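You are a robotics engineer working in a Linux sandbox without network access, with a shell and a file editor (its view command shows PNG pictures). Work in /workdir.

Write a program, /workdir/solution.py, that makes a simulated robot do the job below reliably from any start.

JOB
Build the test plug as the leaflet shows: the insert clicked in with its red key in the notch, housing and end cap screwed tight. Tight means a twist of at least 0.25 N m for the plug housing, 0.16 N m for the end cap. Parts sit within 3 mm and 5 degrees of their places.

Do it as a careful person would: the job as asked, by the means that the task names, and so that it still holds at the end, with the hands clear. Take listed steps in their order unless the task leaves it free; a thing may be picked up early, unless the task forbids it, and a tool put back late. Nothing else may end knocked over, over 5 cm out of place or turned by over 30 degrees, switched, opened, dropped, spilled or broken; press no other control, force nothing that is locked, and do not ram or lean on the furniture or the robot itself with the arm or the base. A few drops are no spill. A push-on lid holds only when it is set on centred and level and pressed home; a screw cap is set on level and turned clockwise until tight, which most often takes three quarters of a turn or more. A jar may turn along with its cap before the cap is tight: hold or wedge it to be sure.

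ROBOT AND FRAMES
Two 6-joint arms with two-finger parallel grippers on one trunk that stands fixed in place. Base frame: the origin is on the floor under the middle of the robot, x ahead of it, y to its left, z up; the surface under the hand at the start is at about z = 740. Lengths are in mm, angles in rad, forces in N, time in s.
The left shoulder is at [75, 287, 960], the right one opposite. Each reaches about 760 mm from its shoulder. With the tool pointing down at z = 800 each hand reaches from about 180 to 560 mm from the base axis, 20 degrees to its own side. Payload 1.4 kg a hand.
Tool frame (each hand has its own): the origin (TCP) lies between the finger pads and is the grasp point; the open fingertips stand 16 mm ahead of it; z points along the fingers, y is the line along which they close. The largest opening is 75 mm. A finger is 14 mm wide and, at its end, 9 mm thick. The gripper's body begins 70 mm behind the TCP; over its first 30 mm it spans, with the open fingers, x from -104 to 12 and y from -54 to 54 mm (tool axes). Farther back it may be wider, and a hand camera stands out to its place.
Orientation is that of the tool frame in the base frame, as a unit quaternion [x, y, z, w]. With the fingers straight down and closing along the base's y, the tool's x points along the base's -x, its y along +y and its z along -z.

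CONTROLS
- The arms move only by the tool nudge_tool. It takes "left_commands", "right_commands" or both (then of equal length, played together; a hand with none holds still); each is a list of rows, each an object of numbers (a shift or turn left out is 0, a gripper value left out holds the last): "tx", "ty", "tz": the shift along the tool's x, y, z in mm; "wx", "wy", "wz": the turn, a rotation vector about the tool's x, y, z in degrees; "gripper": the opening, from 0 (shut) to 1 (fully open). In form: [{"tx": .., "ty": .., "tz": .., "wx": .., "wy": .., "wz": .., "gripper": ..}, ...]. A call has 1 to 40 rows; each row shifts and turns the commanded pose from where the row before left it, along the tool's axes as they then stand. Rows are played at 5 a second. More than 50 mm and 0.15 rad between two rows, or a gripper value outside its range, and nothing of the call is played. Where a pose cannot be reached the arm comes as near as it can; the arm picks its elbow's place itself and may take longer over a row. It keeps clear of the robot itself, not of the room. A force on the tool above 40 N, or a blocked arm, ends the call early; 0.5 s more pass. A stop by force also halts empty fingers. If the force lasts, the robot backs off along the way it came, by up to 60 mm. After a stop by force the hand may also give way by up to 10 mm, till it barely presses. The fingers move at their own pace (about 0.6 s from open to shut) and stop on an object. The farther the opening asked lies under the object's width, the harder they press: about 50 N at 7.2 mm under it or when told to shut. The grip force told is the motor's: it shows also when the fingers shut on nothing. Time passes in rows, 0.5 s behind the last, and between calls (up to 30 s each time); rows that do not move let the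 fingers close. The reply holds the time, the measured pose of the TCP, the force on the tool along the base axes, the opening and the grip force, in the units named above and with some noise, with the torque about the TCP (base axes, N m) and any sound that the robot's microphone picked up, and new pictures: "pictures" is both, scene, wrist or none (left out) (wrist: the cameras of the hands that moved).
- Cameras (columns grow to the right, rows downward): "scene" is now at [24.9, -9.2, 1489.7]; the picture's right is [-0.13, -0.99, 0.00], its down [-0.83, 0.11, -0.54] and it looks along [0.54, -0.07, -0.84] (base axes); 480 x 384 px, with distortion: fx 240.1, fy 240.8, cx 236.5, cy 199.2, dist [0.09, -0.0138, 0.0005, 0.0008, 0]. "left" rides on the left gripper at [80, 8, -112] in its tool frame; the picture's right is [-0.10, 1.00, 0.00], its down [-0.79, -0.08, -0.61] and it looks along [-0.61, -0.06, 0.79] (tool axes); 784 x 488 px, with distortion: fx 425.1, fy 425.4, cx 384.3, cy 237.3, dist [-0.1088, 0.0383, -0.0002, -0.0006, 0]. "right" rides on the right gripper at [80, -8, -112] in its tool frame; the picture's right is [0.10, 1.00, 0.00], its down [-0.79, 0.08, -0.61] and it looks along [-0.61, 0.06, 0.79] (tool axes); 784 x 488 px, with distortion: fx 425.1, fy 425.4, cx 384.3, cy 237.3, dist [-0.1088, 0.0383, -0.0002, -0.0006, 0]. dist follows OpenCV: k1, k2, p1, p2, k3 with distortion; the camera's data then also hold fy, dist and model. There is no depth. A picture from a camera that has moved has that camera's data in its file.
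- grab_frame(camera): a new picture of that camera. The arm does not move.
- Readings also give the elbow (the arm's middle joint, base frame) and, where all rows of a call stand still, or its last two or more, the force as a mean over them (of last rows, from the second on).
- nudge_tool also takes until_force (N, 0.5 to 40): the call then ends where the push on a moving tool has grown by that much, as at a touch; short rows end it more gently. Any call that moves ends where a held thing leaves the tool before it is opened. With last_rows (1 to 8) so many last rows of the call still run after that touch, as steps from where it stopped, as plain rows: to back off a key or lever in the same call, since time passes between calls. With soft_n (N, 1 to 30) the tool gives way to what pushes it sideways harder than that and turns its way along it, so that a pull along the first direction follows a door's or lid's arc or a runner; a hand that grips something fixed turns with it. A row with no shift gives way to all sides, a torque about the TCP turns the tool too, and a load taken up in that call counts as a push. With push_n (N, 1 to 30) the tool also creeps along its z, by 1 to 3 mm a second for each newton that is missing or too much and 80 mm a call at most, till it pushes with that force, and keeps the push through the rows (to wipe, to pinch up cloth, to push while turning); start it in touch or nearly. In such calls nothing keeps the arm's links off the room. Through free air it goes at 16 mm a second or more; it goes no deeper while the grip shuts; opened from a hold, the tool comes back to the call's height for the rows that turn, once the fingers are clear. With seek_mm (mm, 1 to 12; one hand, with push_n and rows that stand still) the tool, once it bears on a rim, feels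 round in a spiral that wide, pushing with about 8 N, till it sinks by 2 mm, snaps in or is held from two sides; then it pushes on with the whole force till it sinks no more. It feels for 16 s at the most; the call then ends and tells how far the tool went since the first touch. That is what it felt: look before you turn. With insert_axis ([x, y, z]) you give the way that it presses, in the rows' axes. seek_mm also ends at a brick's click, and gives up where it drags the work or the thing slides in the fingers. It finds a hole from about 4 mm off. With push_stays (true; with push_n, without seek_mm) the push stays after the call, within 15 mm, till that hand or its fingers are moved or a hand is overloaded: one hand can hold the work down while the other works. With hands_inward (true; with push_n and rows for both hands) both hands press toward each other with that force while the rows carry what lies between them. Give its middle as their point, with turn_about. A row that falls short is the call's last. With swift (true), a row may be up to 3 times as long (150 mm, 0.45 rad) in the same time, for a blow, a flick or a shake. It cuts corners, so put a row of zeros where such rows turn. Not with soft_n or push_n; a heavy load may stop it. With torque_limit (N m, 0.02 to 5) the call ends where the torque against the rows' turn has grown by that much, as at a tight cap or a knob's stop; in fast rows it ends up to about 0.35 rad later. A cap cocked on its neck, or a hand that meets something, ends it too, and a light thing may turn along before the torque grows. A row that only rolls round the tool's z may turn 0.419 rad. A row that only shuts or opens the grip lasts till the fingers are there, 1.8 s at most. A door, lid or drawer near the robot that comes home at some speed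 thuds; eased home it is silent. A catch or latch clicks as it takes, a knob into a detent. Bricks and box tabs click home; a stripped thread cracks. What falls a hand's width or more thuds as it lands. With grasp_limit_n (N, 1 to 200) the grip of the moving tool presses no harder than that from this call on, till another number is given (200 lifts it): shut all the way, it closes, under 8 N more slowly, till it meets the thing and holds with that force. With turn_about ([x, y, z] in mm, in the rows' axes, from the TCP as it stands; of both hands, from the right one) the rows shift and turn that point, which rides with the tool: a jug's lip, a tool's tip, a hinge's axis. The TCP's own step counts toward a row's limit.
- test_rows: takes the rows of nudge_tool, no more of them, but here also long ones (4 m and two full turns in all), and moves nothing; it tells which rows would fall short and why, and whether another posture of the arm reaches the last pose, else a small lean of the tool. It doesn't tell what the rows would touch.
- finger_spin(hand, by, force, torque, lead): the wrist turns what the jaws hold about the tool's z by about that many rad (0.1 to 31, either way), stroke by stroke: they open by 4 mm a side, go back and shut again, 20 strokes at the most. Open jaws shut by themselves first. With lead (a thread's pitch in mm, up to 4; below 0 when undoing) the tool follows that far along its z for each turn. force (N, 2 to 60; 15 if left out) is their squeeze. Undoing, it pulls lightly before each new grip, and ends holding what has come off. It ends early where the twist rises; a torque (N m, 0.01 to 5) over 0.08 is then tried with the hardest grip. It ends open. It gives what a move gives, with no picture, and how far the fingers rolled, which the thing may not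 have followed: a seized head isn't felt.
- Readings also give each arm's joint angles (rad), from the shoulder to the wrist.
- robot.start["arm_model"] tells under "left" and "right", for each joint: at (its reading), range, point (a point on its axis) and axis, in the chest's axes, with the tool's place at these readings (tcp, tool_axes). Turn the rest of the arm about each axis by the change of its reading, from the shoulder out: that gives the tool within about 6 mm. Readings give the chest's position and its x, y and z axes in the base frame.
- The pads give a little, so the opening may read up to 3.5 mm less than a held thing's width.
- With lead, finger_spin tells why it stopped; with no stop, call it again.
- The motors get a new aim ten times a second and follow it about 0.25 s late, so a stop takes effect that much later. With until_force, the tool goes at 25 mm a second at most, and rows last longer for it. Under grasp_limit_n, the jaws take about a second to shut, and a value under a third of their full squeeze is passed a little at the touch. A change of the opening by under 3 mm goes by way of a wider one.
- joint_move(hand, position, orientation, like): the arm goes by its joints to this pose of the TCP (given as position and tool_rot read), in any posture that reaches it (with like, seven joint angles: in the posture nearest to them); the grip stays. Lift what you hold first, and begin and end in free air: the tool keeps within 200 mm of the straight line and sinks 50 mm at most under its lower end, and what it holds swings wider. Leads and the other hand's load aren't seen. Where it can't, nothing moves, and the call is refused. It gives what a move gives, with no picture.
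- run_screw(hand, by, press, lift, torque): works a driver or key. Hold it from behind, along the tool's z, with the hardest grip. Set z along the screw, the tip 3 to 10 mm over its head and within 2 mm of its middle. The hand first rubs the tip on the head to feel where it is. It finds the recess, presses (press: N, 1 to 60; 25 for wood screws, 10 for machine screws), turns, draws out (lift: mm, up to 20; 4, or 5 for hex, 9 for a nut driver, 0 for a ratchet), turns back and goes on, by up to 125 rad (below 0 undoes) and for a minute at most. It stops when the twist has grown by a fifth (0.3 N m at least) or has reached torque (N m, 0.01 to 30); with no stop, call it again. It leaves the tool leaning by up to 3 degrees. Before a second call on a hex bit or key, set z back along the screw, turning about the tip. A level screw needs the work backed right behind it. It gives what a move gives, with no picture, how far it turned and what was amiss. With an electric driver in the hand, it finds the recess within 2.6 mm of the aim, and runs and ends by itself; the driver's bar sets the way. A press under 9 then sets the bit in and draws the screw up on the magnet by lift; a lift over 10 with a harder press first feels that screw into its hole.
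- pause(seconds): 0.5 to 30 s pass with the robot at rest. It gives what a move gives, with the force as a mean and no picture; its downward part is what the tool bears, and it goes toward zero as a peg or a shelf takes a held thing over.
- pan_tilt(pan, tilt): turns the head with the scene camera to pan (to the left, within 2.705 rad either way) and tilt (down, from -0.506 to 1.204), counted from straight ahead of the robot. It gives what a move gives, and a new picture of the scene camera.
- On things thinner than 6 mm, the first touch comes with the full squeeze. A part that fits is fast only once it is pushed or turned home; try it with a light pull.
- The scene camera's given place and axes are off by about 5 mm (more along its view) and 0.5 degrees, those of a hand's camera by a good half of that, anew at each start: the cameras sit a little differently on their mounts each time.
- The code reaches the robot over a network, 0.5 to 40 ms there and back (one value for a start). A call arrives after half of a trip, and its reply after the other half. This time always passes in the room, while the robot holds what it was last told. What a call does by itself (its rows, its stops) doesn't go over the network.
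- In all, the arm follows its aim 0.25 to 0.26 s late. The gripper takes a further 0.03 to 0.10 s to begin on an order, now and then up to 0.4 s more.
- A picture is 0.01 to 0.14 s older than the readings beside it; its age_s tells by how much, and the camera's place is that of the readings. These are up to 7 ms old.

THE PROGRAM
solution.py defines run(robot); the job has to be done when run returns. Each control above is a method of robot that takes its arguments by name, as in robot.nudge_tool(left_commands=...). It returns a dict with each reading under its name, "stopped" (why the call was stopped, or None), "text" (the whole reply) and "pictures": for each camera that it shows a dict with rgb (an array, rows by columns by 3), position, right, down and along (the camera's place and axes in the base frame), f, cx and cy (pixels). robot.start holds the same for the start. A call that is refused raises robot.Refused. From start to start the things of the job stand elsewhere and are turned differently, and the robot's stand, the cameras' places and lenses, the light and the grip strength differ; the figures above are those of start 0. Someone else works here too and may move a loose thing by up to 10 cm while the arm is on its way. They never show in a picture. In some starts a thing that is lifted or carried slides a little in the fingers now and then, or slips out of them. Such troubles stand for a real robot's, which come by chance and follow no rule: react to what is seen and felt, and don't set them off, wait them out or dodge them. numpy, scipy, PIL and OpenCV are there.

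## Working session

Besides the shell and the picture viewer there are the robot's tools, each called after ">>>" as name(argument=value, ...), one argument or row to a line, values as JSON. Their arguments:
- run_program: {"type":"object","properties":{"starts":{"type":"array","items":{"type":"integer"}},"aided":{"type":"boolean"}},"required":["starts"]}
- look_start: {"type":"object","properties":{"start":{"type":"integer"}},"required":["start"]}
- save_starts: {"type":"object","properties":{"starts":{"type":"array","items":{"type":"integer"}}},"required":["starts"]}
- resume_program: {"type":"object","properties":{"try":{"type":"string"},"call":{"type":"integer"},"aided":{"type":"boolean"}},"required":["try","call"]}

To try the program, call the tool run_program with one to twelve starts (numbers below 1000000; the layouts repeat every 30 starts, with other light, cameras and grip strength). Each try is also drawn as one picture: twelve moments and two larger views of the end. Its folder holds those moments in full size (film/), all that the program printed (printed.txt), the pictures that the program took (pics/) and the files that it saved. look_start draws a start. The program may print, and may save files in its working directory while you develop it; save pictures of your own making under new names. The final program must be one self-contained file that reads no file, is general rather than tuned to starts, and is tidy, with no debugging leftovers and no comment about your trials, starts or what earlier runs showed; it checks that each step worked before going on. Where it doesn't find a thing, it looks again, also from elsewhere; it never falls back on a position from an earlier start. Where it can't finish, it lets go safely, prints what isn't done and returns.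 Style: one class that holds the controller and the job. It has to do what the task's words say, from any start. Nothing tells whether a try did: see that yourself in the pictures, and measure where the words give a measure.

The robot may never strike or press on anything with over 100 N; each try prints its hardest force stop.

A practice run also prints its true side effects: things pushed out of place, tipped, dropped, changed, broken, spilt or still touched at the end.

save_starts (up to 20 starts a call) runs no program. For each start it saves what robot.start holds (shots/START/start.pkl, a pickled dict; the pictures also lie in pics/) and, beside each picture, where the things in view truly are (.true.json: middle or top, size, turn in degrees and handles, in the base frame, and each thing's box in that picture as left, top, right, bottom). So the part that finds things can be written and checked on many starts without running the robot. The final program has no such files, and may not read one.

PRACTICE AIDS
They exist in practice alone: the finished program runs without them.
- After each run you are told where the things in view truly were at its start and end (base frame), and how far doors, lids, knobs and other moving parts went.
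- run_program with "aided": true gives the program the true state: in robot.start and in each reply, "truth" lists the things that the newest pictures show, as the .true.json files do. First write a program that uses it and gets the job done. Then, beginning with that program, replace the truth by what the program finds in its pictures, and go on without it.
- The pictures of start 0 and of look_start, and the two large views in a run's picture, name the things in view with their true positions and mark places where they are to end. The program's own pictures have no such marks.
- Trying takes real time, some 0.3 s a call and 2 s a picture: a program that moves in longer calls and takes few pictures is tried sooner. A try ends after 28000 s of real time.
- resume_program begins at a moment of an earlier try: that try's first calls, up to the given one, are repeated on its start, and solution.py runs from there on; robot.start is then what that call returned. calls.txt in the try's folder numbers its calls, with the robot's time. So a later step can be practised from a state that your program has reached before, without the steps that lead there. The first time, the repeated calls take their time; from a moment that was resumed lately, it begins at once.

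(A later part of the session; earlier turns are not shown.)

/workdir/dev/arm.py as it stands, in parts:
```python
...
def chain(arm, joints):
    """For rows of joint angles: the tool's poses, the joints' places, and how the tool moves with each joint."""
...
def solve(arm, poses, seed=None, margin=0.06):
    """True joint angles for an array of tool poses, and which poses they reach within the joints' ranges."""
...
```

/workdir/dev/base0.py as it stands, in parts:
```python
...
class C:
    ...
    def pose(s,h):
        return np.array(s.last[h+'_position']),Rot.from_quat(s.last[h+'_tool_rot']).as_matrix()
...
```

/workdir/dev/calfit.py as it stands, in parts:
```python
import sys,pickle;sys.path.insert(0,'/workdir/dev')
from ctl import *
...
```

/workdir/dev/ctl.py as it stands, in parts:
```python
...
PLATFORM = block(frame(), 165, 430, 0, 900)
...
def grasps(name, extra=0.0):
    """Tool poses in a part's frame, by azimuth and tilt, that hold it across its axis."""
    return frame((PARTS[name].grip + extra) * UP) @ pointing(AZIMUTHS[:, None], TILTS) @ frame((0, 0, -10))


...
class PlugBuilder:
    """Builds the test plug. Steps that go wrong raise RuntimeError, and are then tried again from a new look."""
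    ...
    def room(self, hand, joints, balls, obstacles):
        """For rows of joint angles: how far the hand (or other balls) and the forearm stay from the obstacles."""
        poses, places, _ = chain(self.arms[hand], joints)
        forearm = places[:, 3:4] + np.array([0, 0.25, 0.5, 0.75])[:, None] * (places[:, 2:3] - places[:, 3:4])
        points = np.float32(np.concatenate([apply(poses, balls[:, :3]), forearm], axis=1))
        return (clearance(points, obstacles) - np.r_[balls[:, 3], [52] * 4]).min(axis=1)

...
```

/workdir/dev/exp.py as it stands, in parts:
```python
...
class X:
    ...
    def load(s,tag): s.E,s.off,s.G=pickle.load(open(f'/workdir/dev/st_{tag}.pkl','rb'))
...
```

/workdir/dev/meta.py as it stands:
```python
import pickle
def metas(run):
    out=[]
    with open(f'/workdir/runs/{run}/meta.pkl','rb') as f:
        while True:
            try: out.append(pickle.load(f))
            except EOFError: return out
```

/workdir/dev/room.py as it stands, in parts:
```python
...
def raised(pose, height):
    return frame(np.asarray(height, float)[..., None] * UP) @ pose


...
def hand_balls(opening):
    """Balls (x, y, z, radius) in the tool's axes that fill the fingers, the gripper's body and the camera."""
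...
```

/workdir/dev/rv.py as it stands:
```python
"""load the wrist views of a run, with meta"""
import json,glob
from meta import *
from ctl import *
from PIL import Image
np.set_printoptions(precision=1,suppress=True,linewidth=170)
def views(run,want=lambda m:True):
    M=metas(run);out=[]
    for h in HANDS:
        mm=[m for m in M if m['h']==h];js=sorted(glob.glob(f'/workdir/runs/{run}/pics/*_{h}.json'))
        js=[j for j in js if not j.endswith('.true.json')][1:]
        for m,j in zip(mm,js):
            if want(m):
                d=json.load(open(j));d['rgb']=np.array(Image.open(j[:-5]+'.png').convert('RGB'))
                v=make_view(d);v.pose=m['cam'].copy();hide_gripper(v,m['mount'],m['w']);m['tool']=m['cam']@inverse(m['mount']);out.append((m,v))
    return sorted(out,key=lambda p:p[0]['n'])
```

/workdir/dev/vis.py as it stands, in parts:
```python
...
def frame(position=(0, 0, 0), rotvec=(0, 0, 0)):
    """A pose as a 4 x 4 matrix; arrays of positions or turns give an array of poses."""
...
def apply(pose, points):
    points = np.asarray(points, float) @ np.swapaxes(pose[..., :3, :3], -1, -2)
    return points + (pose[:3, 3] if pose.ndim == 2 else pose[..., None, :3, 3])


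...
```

```bash
cd /workdir; cat > /tmp/a.py <<'E'
import sys,re,collections;sys.path.insert(0,'/workdir/dev')
from rv import *
arms,D,_,_=pickle.load(open('/workdir/runs/042_start8/probe.pkl','rb'))
c=collections.Counter(re.sub(r'-?[\d.]+','#',t)[:150] for _,_,t in D)
for k,v in c.most_common(6): print(v,k)
print([t for _,_,t in D if 'body' in t][0][:900])
for h,Q,t in [d for d in D if 'body' in d[2]][:40]:
    P,pl,_=chain(arms[h],Q[-1:]);print(h[0],np.degrees(Q[-1]).round(),P[0,:3,3].round(),re.findall(r'row (\d+)',t)[:13])
E
python3 /tmp/a.py
```

```text
1070 every row is in reach
52 left hand would fall short: row # (row #: the arm would meet the robot's body; short by # mm and # rad; no clear posture reaches the last pose from he
41 right hand would fall short: row # (row #: the arm would meet the robot's body; short by # mm and # rad; no clear posture reaches the last pose from h
14 right hand would fall short: row #, # (row #: the arm would meet the robot's body; short by # mm and # rad; no clear posture reaches the last pose fro
13 left hand would fall short: row #, # (row #: the arm would meet the robot's body; short by # mm and # rad; no clear posture reaches the last pose from
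5 left hand would fall short: row #, #, # (row #: the arm would meet the robot's body; short by # mm and # rad; no clear posture reaches the last pose f
left hand would fall short: row 12 (row 12: the arm would meet the robot's body; short by 5.0 mm and 0.017 rad; no clear posture reaches the last pose from here; it does with the tool turned by [-0.087, 0.244, -0.035] rad about the base axes)
l [-24. -10. 151.  40.  82.  84.] [241. 305. 836.] ['12', '12']
r [ 70.  12. 144. -21. 119.  25.] [246.  22. 833.] ['11', '11']
l [-51.  22. 133.  69.  57.  30.] [214. 315. 892.] ['11', '11']
r [ 82.  73.  45.  84. 119. -51.] [226.  98. 798.] ['12', '12']
l [ 79.  26. 128.  42. 112. -51.] [190. 111. 802.] ['11', '11']
l [-30. -10. 166.   9. 110.  51.] [192. 404. 781.] ['10', '10']
r [ 54.   7. 146.  26. 116. -94.] [ 284. -186.  828.] ['12', '12']
l [-13.  -3. 144.  52. 125. 112.] [211. 398. 840.] ['12', '12']
r [-43.  -2. 146.  41.  71.  75.] [ 251. -349.  845.] ['12', '12']
r [ 77.  42. 101.  39.  99. -77.] [208.  49. 763.] ['11', '11']
l [ 78.  47.  80.  63. 119. 109.] [195. -99. 804.] ['12', '12']
l [ 71.  29. 104.  29.  96.  18.] [199. -79. 829.] ['12', '12']
l [ 57.   2. 165.  25. 126. -71.] [219. 295. 820.] ['10', '10']
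l [  77.   57.   69.   43.  114. -115.] [ 278. -195.  803.] ['12', '12']
r [ 48.  -1. 146.  47. 104. -48.] [ 199. -253.  841.] ['12', '12']
l [  7. -30. 155.  27.  89.  -3.] [254. 276. 864.] ['10', '10']
l [ 44.  16. 138.  26.  82. -90.] [256. 137. 775.] ['12', '12']
l [ 76.  58.  67.  58. 103. -77.] [ 247. -125.  783.] ['12', '12']
r [  -5.   -8.  153.   48.   50. -110.] [ 201. -238.  827.] ['12', '12']
l [ 70.  35. 108.  37.  95. -89.] [237. -25. 783.] ['12', '12']
r [-95.  -8. 157.  53.  45.  59.] [ 197. -390.  897.] ['11', '11']
l [  2.  20. 140.  45. 118. -46.] [203. 400. 824.] ['12', '12']
l [-42. -16. 149.  47.  90.  91.] [214. 381. 849.] ['12', '12']
l [ 57.  17. 133.  10.  85. -14.] [226.  35. 789.] ['12', '12']
r [ 55.  27. 124.  13. 122.  61.] [309. -37. 779.] ['12', '12']
r [ 79.  42. 131.  37. 127. -47.] [ 216. -157.  772.] ['11', '11']
l [ 60.  17. 152.  12. 106. -88.] [238. 173. 763.] ['11', '11']
r [ -2. -37. 160.  50.  65. 106.] [ 199. -196.  881.] ['12', '12']
r [-22.  -0. 169. -33.  89.  -1.] [ 306. -396.  794.] ['12', '12']
l [ 64.  15. 149. -27.  89.  -1.] [207.  -9. 787.] ['12', '12']
r [-33.  -5. 148.  43.  76.  63.] [ 225. -315.  840.] ['12', '12']
l [ 80.  68.  45.  19. 117.  23.] [ 238. -334.  828.] ['12', '12']
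l [-25. -27. 158.  46.  79. 108.] [227. 300. 852.] ['12', '12']
r [  79.   -5.  167.    3.  127. -115.] [ 226. -130.  837.] ['10', '10']
r [-34.  -5. 165.  -7.  60. -45.] [ 271. -373.  790.] ['10', '10']
l [ -2. -21. 165.  -3. 103.  15.] [293. 333. 830.] ['12', '12']
r [  78.   58.   58.   64.   91. -108.] [205. 186. 806.] ['12', '12']
l [ 34.   7. 137.  52.  98. -26.] [201. 253. 844.] ['12', '12']
l [ 53.   4. 144.  -1. 120.  38.] [298.  83. 834.] ['12', '12']
l [-45.   3. 159.  25.  46.  79.] [261. 294. 846.] ['11', '11']
```

```bash
cd /workdir; cat > /tmp/a.py <<'E'
import sys,re,collections;sys.path.insert(0,'/workdir/dev')
from rv import *
arms,D,_,_=pickle.load(open('/workdir/runs/042_start8/probe.pkl','rb'))
b=PlugBuilder.__new__(PlugBuilder);b.arms=arms;R=[]
for h,Q,t in D:
    m=re.search(r'fall short: row (\d+)',t);k=int(m.group(1)) if m else 12
    if m and 'body' not in t: continue
    g=b.room(h,Q[k:k+1],hand_balls(75),[PLATFORM])[0];R.append((bool(m),g,h,Q[k],k,re.search(r'short by ([\d.]+)',t).group(1) if m else ''))
bad=np.array([r[0] for r in R]);g=np.array([r[1] for r in R])
for lo,hi in ((-200,-30),(-30,-15),(-15,0),(0,15),(15,30),(30,60),(60,1000)): i=(g>=lo)&(g<hi);print(lo,hi,i.sum(),bad[i].sum())
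for r in R:
    if r[0] and r[1]>0:
        P,pl,_=chain(arms[r[2]],r[3][None]);print(r[2][0],'%.0f'%r[1],r[5],np.degrees(r[3]).round(),'tcp',P[0,:3,3].round(),'el',pl[0,2].round(),'wr',pl[0,3].round(),pl[0,4].round(),'cam',apply(P[0],(80,0,-112)).round())
E
python3 /tmp/a.py
```

```text
-200 -30 40 37
-30 -15 66 52
-15 0 100 37
0 15 88 1
15 30 63 1
30 60 148 1
60 1000 694 0
l 45 8.0 [ -4. -27. 146.  35.  89.  -2.] tcp [271. 314. 896.] el [ -41.  293. 1194.] wr [ 202.  310. 1130.] [ 271.  315. 1082.] cam [149. 310. 960.]
r 5 4.0 [ 60.  36. 101.  53. 127. 100.] tcp [293. -26. 806.] el [ 146. -149. 1175.] wr [ 252.   34. 1037.] [265.  57. 957.] cam [190.  56. 845.]
r 22 25.0 [  4. -24. 150.  30.  91.   3.] tcp [ 262. -286.  866.] el [ -25. -307. 1202.] wr [ 207. -289. 1104.] [ 272. -284. 1052.] cam [ 144. -288.  937.]
```

```bash
cd /workdir; cat > /tmp/a.py <<'E'
import sys,re,collections;sys.path.insert(0,'/workdir/dev')
from rv import *
b=PlugBuilder.__new__(PlugBuilder);vars(b).update(pickle.load(open('/workdir/runs/041_start8/state_insert.pkl','rb'))[1])
m=[m for m in metas('041_start8') if m['n']==101][0];pose=m['known']['insert']
for az in (75,45):
    G=pose@grasps('insert')[az//15,-10];G=raised(G,12)@frame((0,0,-35))
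    q,ok=solve(b.arms['left'],G[None]);P,pl,_=chain(b.arms['left'],q)
    print(np.degrees(q[0]),G[:3,3],G[:3,2],'el',pl[0,2].round(),'wr',pl[0,3].round(),pl[0,4].round(),'cam',apply(P[0],(80,0,-112)).round(),b.room('left',q,hand_balls(42),[PLATFORM]))
print(b.arms['left'].errors*57,b.arms['right'].errors*57)
E
python3 /tmp/a.py; sed -n 1,22p runs/041_start8/out.txt | cut -c1-190
```

```text
[ 47.   33.6 123.  -18.9  61.   21.7] [284.7 -79.9 795.3] [ 0.  -0.8 -0.6] el [ 173.  179. 1180.] wr [277.  67. 979.] [331.   9. 951.] cam [216.  35. 828.] [31.5]
[ 61.2  28.8 118.6  -5.6  92.2  11.9] [271.9 -90.6 801.5] [ 0.3 -0.5 -0.8] el [ 131.  171. 1191.] wr [ 219.   11. 1017.] [256. -56. 983.] cam [191.  14. 841.] [4.8]
[0. 0. 0. 0. 0. 0.] [ 0.4 -0.1 -0.1 -1.4  1.4  1.1]
== ring call 3 t 12 setbacks 0
12 examine housing r h 0.83/1.00 [ 438.9 -225.4  739.2] [0.2 0.2] s 0.62/1.00 [ 410.1 -185.6  752. ] [ 52.6 -22.7]  f0.78/1.00 f0.86/0.95 f0.83/1.00
14 examine sleeve r h 0.81/0.60 [ 439.5 -224.7  738.8] [0.2 0.1] s 0.79/1.00 [ 389.2 -180.8  742.4] [ 14.4 -15. ] 
18 examine sleeve r h 0.56/0.79 [ 291.4 -141.7  748.3] [15.5 16.1] s 0.44/1.00 [ 291.1 -112.8  737.7] [-2.1  2.2] 
20 examine sleeve r h 0.58/0.99 [ 269.8 -161.6  766.8] [44.1 36.2] s 0.73/1.00 [ 313.5 -120.1  750.9] [-44.1 -36.2] 
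24 examine sleeve r h 0.51/1.00 [ 469.  -346.8  763.8] [ 42.9 -37.9] s 0.40/1.00 [ 452.  -336.8  745.9] [ -0.9 -21.2] 
28 examine sleeve r h 0.54/1.00 [521.8 -10.4 754.8] [ 19.5 -17.7] s 0.44/1.00 [530.1 -11.  747. ] [11.6 13.9] 
32 examine sleeve r h 0.61/0.81 [411.7 -83.6 754.3] [ 17.2 -15.3] s 0.52/1.00 [421.7 -89.4 749.5] [23.  -1.7] 
34 examine sleeve r h 0.52/1.00 [438.  -97.4 747.5] [ -0.9 -16.5] s 0.66/1.00 [423.1 -99.1 759. ] [42.9 36.5] 
36 examine ring r r 0.79/1.00 [432.1 -92.  755.4] [0.5 0.2] 
36 plan ring 1.7 right az 345 tilt 15 
38 pick ring r r 0.80/1.00 [432.8 -90.1 754.9] [0.  0.5] 
40 pick ring r r 0.76/1.00 [433.4 -90.6 754.7] [-0.   0.4] 
42 pick ring r r 0.70/1.00 [433.8 -91.3 754.8] [0.1 0.4] 
46    at [ -3.6  -2.1 100.1] [ 0.9 -0.1]   h0.85/0.84 f0.77/0.76 G [-0.6 -0.1 12. ]
48    at [ 2.4  2.6 74.2] [-0.1 -0.2]   h0.66/0.84 f0.81/0.58 G [-0.4 -0.1 11.8]
50    at [ 0.1  0.1 80. ] [-0.2  0.4]   h0.77/0.84 f0.82/0.61 G [-0.3 -0.1 11.7]
52    at [ 0.2 -1.2 74.6] [-0.5  0.5]   h0.75/0.84 f0.81/0.57 G [-0.3 -0.1 11.6]
54    at [ 0.3 -2.9 90.6] [-0.4 -0. ]   h0.83/0.84 f0.80/0.72 G [-0.3 -0.1 11.6]
56    at [-1.   3.1 80.6] [-0.3 -0.1]   h0.79/0.84 f0.81/0.60 G [-0.2 -0.1 11.5]
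58    at [ 0.3  1.7 76.9] [ 0.4 -0.3]   h0.73/0.84 f0.82/0.58 G [-0.3 -0.1 11.6]
60    at [ 1.1  1.5 65.9] [ 0.6 -0.3]   h0.44/0.75 f0.83/0.56 G [-0.1 -0.  11.4]
```

View /workdir/runs/041_start8/film.png

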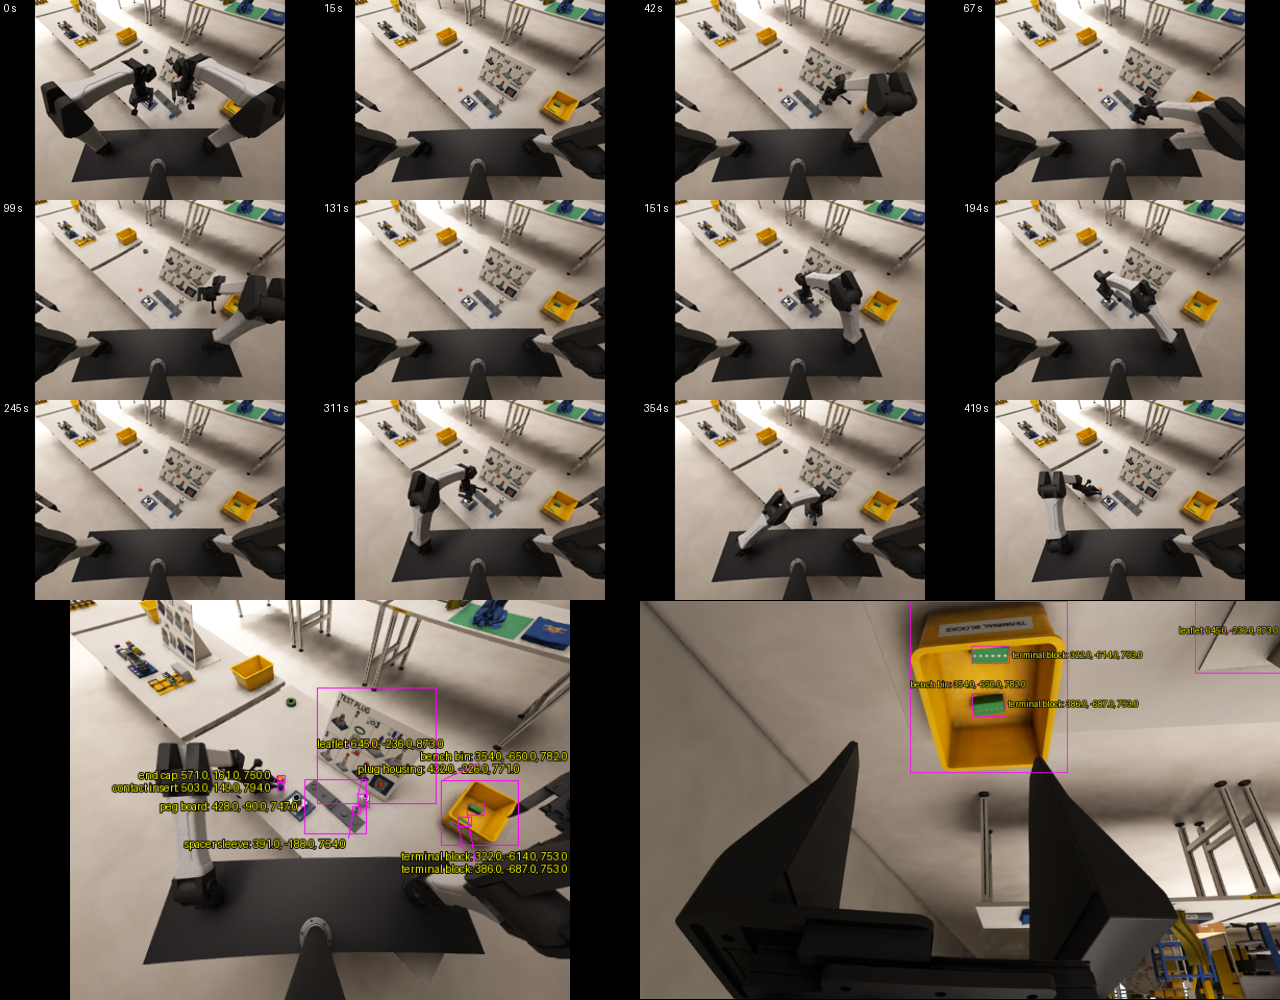

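```bash
cd /workdir; cat > /tmp/a.py <<'E'
import sys,re,collections;sys.path.insert(0,'/workdir/dev')
from rv import *
last={}
for m in metas('041_start8'):
    for k,t in m['truth'].items():
        x=(t['centre'],t['yaw'],t.get('tilt'))
        if k in('peg board','sleeve','insert') and last.get(k)!=x: print(m['n'],k,x)
        last[k]=x
E
python3 /tmp/a.py | head -30; cat dev/scene.py; sed -n 23,40p runs/041_start8/out.txt | cut -c1-130
```

```text
6 sleeve ([385.0, -184.0, 755.0], 92.0, 21)
6 insert ([292.0, -123.0, 753.0], 39.0, 90)
6 peg board ([428.0, -91.0, 747.0], -140.0, 0)
46 sleeve ([391.0, -188.0, 754.0], 94.0, 18)
46 peg board ([428.0, -90.0, 747.0], -137.0, 0)
109 insert ([503.0, 149.0, 794.0], 84.0, 2)
from arm import *

TABLE = 740.0
BOARD, RAILS = (36.0, 160.0, 6.0), 15.0
SIZES = {"ring": (21.2, 4.2), "insert": (13, 49), "sleeve": (12.6, 21), "housing": (21, 61.4), "cap": (17, 19.4)}
SHEET_LEAN, SHEET_WIDTH, SHEET_HEIGHT = np.radians(27), 420.0, 297.0


def share(values, none, full):
    return np.clip((values - none) / (full - none), 0, 1)


def colour_maps(view):
    red, green, blue = np.moveaxis(view.rgb, -1, 0)
    level = np.maximum(view.rgb.max(axis=-1), 40)
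    return SimpleNamespace(grey=view.rgb.mean(axis=-1), blue=(blue - red) / level, orange=(red - blue) / level,
                           green=(green - np.maximum(red, blue)) / level, red=(red - green) / level,
                           tint=np.ptp(view.rgb, axis=-1) / level)


def mean_at(view, image, poses, points):
    """For each pose, the mean of an image over points that move with the pose."""
    return np.concatenate([sample(image, project(view, apply(inverse(view.pose) @ some, points))).mean(axis=1)
                           for some in np.array_split(poses, 1 + len(poses) // 8000)])


def poses_round(middle, spans, steps):
    """Poses on a grid of shifts along x and y and turns about z."""
    grid = grid_of(*(np.arange(-span, span + step / 2, step) for span, step in zip(spans, steps)))
    return middle @ frame(grid * (1, 1, 0), grid * UP)


def best_pose(rate, middle, spans, steps):
    """The pose near middle that is rated highest, and its rating."""
    for _ in range(3):
        poses = poses_round(middle, spans, steps)
        ratings = rate(poses)
        middle, spans, steps = poses[ratings.argmax()], np.multiply(steps, 4 / 3), np.divide(steps, 3)
    return middle, ratings.max()


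def rectangle(x, y, z, count=5):
    """Points on the four sides of a rectangle, side by side."""
    along = np.linspace(-0.85, 0.85, count)
    return [grid_of([side * x], y * along, [z]) for side in (-1, 1)] + [grid_of(x * along, [side * y], [z]) for side in (-1, 1)]


def find_board(view):
    """The peg board, a dark strip on the light bench. Its x points to the robot's side."""
    maps, (x, y, z) = colour_maps(view), BOARD
    dark, light = share(maps.grey, 165, 115) * share(maps.tint, 0.45, 0.3), share(maps.grey, 115, 165)

    def rate(poses):
        inside = mean_at(view, dark, poses, np.vstack(rectangle(x - 5, y - 5, z)))
        likely = inside >= np.sort(inside)[-min(len(poses), 8000)]
        sides = [mean_at(view, light, poses[likely], side) for side in rectangle(x + 6, y + 6, z - 2, 9)]
        inside[likely] += np.mean(sides, axis=0)
        return inside / 2

    pose, rating = best_pose(rate, frame((480, 0, TABLE)), (300, 450, np.pi / 2), (10, 10, 0.1))
    return pose @ frame(rotvec=UP * np.pi * (pose[:2, 0] @ pose[:2, 3] > 0)), rating


def find_fixture(view, middle, spans, steps):
    """The fixture, a blue plate with a light block and a label."""
    maps = colour_maps(view)
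    blue = share(maps.blue, 0.1, 0.4)
    plate = np.vstack(rectangle(46, 61, PLATE)[2:] + [grid_of((-45, 45), (-55, -42, 42, 55), [PLATE]),
                                                     grid_of((-20, 0, 20), (-50, 50), [PLATE])])
    plain = np.vstack(rectangle(56, 71, 2) + rectangle(24, 30, BLOCK, 3) + [grid_of([40], np.linspace(-22, 22, 9), [9.5])])
    bore = grid_of((-5, 5), (-5, 5), [RIM])

    def rate(poses):
        rating = mean_at(view, blue, poses, plate)
        likely = rating >= np.sort(rating)[-min(len(poses), 8000)]
        rating[likely] += (1.5 * mean_at(view, 1 - blue, poses[likely], plain)
                           + 0.5 * mean_at(view, share(maps.grey, 160, 40) * (1 - blue), poses[likely], bore))
        return rating / 3

    return best_pose(rate, middle, spans, steps)


def on_sheet(places):
    """Points on the leaflet's printed face. Its frame lies at the middle of the lower edge, with x to the front."""
    return apply(frame(rotvec=(0, -SHEET_LEAN, 0)), np.pad(places, ((0, 0), (1, 0))))


def find_leaflet(view, board):
    """The leaflet, which leans behind the board, from the colours of its print."""
    maps = colour_maps(view)
    marks = [(share(maps.orange, 0.25, 0.7), [(151, 69), (51, 114), (-13, 132), (-49, 102)]),
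             (share(maps.blue, 0.05, 0.4), [(114, 90), (114, 50), (188, 90), (188, 50), (151, 98), (15, 50), (65, 39), (85, 53),
                                            (-180, 197), (-130, 188), (-110, 203), (53, 228), (89, 264)]),
             (share(maps.grey, 150, 70), [(y, 293) for y in range(-185, -40, 12)] + [(y, 136) for y in range(108, 200, 12)])]
    marks = [(cv2.GaussianBlur(image, (0, 0), 1.2), on_sheet(places)) for image, places in marks]
    return best_pose(lambda poses: np.mean([mean_at(view, image, poses, points) for image, points in marks], axis=0),
                     board @ frame((-170, 0, 0)), (140, 240, 0.6), (8, 8, 0.06))


def find_brink(view, board, fixture):
    """The bench's front edge, as a frame on it whose x points off the bench."""
    grey = colour_maps(view).grey
    step = cv2.morphologyEx(cv2.GaussianBlur(grey, (0, 0), 0.7), cv2.MORPH_GRADIENT, np.ones((3, 3), np.uint8))
    sharp, line = step / (step + 12), grid_of([0], np.linspace(-450, 450, 90), [0])
    front = board @ frame((apply(inverse(board), fixture[:3, 3])[0] + 200, 0, 0))
    return best_pose(lambda poses: mean_at(view, sharp, poses, line) - mean_at(view, sharp, poses, line - (18, 0, 0)),
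                     front, (130, 0, 0.3), (3, 1, 0.012))


def drum(radius, low, high, count=12):
    return np.vstack([circle_edge(radius, z, ANY, count=count)[:, :3] for z in (low, high)])


def middle_of(name, pose):
    return apply(pose, SIZES[name][1] / 2 * UP)


def hull_of(name, pose):
    radius, height = SIZES[name]
    return apply(pose, drum(radius, 0, height, 24))


def oddness(view, board, size):
    """How far each pixel differs from the bare bench and the bare board; size is in pixels to the mm."""
    grey = colour_maps(view).grey
    corners = project(view, apply(inverse(view.pose) @ board, np.vstack(rectangle(*BOARD, 20) + [
        grid_of((-BOARD[0], BOARD[0]), (-BOARD[1], BOARD[1]), (0, BOARD[2]))])))
    cover = np.zeros(grey.shape, np.uint8)
    cv2.fillConvexPoly(cover, cv2.convexHull(np.round(corners * 16).astype(np.int32)), 1, shift=4)
    bare = np.float32((cv2.dilate(cover | view.hidden, np.ones((5, 5), np.uint8)) == 0) & (grey > 110))
    filled = (cv2.GaussianBlur(grey * bare, (0, 0), 60 * size) + 0.2) / (cv2.GaussianBlur(bare, (0, 0), 60 * size) + 1e-3)
    bench = cv2.medianBlur(np.uint8(np.clip(np.where(cover | view.hidden, filled, grey), 0, 255)), 2 * int(60 * size) + 1)
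    expected = np.float32(np.where(cover, np.median(grey[cover > 0]) if cover.any() else 0, bench))
    slack = np.ones((2 * int(1 + 2 * size) + 1,) * 2, np.uint8)
    odd = np.maximum(np.maximum(grey - cv2.dilate(expected, slack), cv2.erode(expected, slack) - grey) - 6, 0)
    return odd / (odd + 25)


def find_spots(view, bench, names, shunned, known):
    """The likeliest place of each named part, and its rating.

    Places where a part was sought in vain are shunned; the one where it was last known to be is favoured.
    """
    size = view.focal[0] * -view.pose[2, 2] / (view.pose[2, 3] - TABLE)
    maps = colour_maps(view)
    plain = share(maps.tint, 0.5, 0.3)
    grey = oddness(view, bench.board, size) * plain
    disc = cv2.getStructuringElement(cv2.MORPH_ELLIPSE, (2 * int(10 * size + 0.5) + 1,) * 2)
    holes = share(cv2.morphologyEx(maps.grey, cv2.MORPH_BLACKHAT, disc), 10, 110) * grey
    images = {"ring": share(maps.green, 0.03, 0.25), "cap": share(maps.orange, 0.3, 0.7) * share(maps.red, 0.1, 0.35),
              "insert": share(maps.blue, 0.3, 0.7), "housing": grey, "sleeve": grey}
    poses = poses_round(bench.board, (320, 440, 0), (3, 3, 1))
    poses = poses[apply(inverse(bench.brink), poses[:, :3, 3])[:, 0] < -15]
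    local = apply(inverse(bench.board), poses[:, :3, 3])
    poses[:, 2, 3] += BOARD[2] * (np.abs(local[:, :2]) < BOARD[:2]).all(axis=1)
    weight = share(np.linalg.norm(local, axis=1), 480, 300)
    free, spots = np.float32(view.hidden == 0), {}
    for name in (name for name in images if name in names):
        radius, height = SIZES[name]
        points = np.vstack([drum(0.7 * radius, 0.25 * height, 0.6 * height, 8), drum(0.3 * radius, 0.45 * height, 0.9 * height, 4)])
        rating = mean_at(view, images[name] * free, poses, drum(radius - 2, 4, 11) if name == "ring" else points)
        if images[name] is grey:
            around = mean_at(view, grey * free, poses, drum(radius + 6, 0.4 * height, 0.6 * height))
            rating *= 0.3 + 0.7 * mean_at(view, holes * free, poses, drum(3.5, height - 2, height, 3))
            rating *= 0.3 + around if name == "housing" else 1.2 - around
        for place in shunned.get(name, ()):
            rating[np.linalg.norm(poses[:, :2, 3] - place[:2], axis=1) < 25] = 0
        if name in known and images[name] is grey:
            rating[np.linalg.norm(poses[:, :2, 3] - middle_of(name, known[name])[:2], axis=1) < 25] *= 2.5
        best = np.argmax(weight * rating)
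        spots[name] = poses[best], rating[best]
        outline = project(view, apply(inverse(view.pose) @ poses[best], drum(radius + 5, 0, height + 5)))
        free = np.minimum(free, cv2.fillConvexPoly(np.ones_like(free), cv2.convexHull(np.int32(outline.round())), 0.3))
    return spots


def hide_scenery(view, fixture, leaflet, height):
    to_camera = inverse(view.pose)
    hide(view, apply(to_camera @ fixture, grid_of((-50, 50), (-65, 65), (-FOOT, PLATE))), 1)
    hide(view, apply(to_camera @ fixture, grid_of((-30, 30), (-36, 36), (PLATE, BLOCK))), 1)
    hide(view, apply(to_camera @ fixture, drum(22, BLOCK, height)), 1)
    hide(view, apply(to_camera @ leaflet, on_sheet([(y, z) for y in (-218, 0, 218) for z in (-8, 150, 310)])), 1)
64 inspect r r 0.75/1.00 [429.   71.3 802.2] [-0.3 -0.2]  f0.81/0.65
64    at [ 0.5  0.5 59.3] [0.1 0.4]   G 
== insert call 64 t 218 setbacks 0
68 examine sleeve r h 0.43/1.00 [453.2 -85.1 753.2] [18.3 -3.5] s 0.37/1.00 [400.7 -85.  749.4] [ 2.3 17.6] 
72 examine sleeve r h 0.53/1.00 [ 478.7 -407.8  741.8] [ 8.6 -2.7] s 0.69/1.00 [ 495.1 -369.2  748. ] [13.9 15.3] 
74 examine insert r i 0.49/1.00 [ 290.7 -112.3  750.2] [ 36.9 -43.9] 
76 examine insert r i 0.73/1.00 [ 313.7 -142.   752.5] [-36.2  44.4] 
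76 plan insert 8.5 left az 75 tilt -50 ('PUT', array([504.7, 168.9, 779.4]))
83 plan insert 10.0 left az 75 tilt -50 ('PUT', array([496.5, 176. , 779.4]))
   ! 84 ["left hand out of reach, approached as far as the arm can: row 25 (row 25: the arm would meet the robot's body; short by 
84 ERROR the left arm fell short
== insert call 86 t 329 setbacks 1
90 examine sleeve l h 0.60/1.00 [ 393.  -221.4  748.7] [ 14.3 -10.8] s 0.76/1.00 [ 392.  -184.5  748.1] [11.3 -9.7]  f0.79/0.98 f0
92 examine insert l i 0.60/1.00 [ 309.8 -138.8  755.3] [-37.9  43. ] 
92 plan insert 11.5 left az 75 tilt -50 ('PUT', array([496.5, 176. , 779.4]))
   ! 93 ["left hand out of reach, approached as far as the arm can: row 17 (row 17: the arm would meet the robot's body; short by 
93 ERROR the left arm fell short
== insert call 95 t 372 setbacks 2
```

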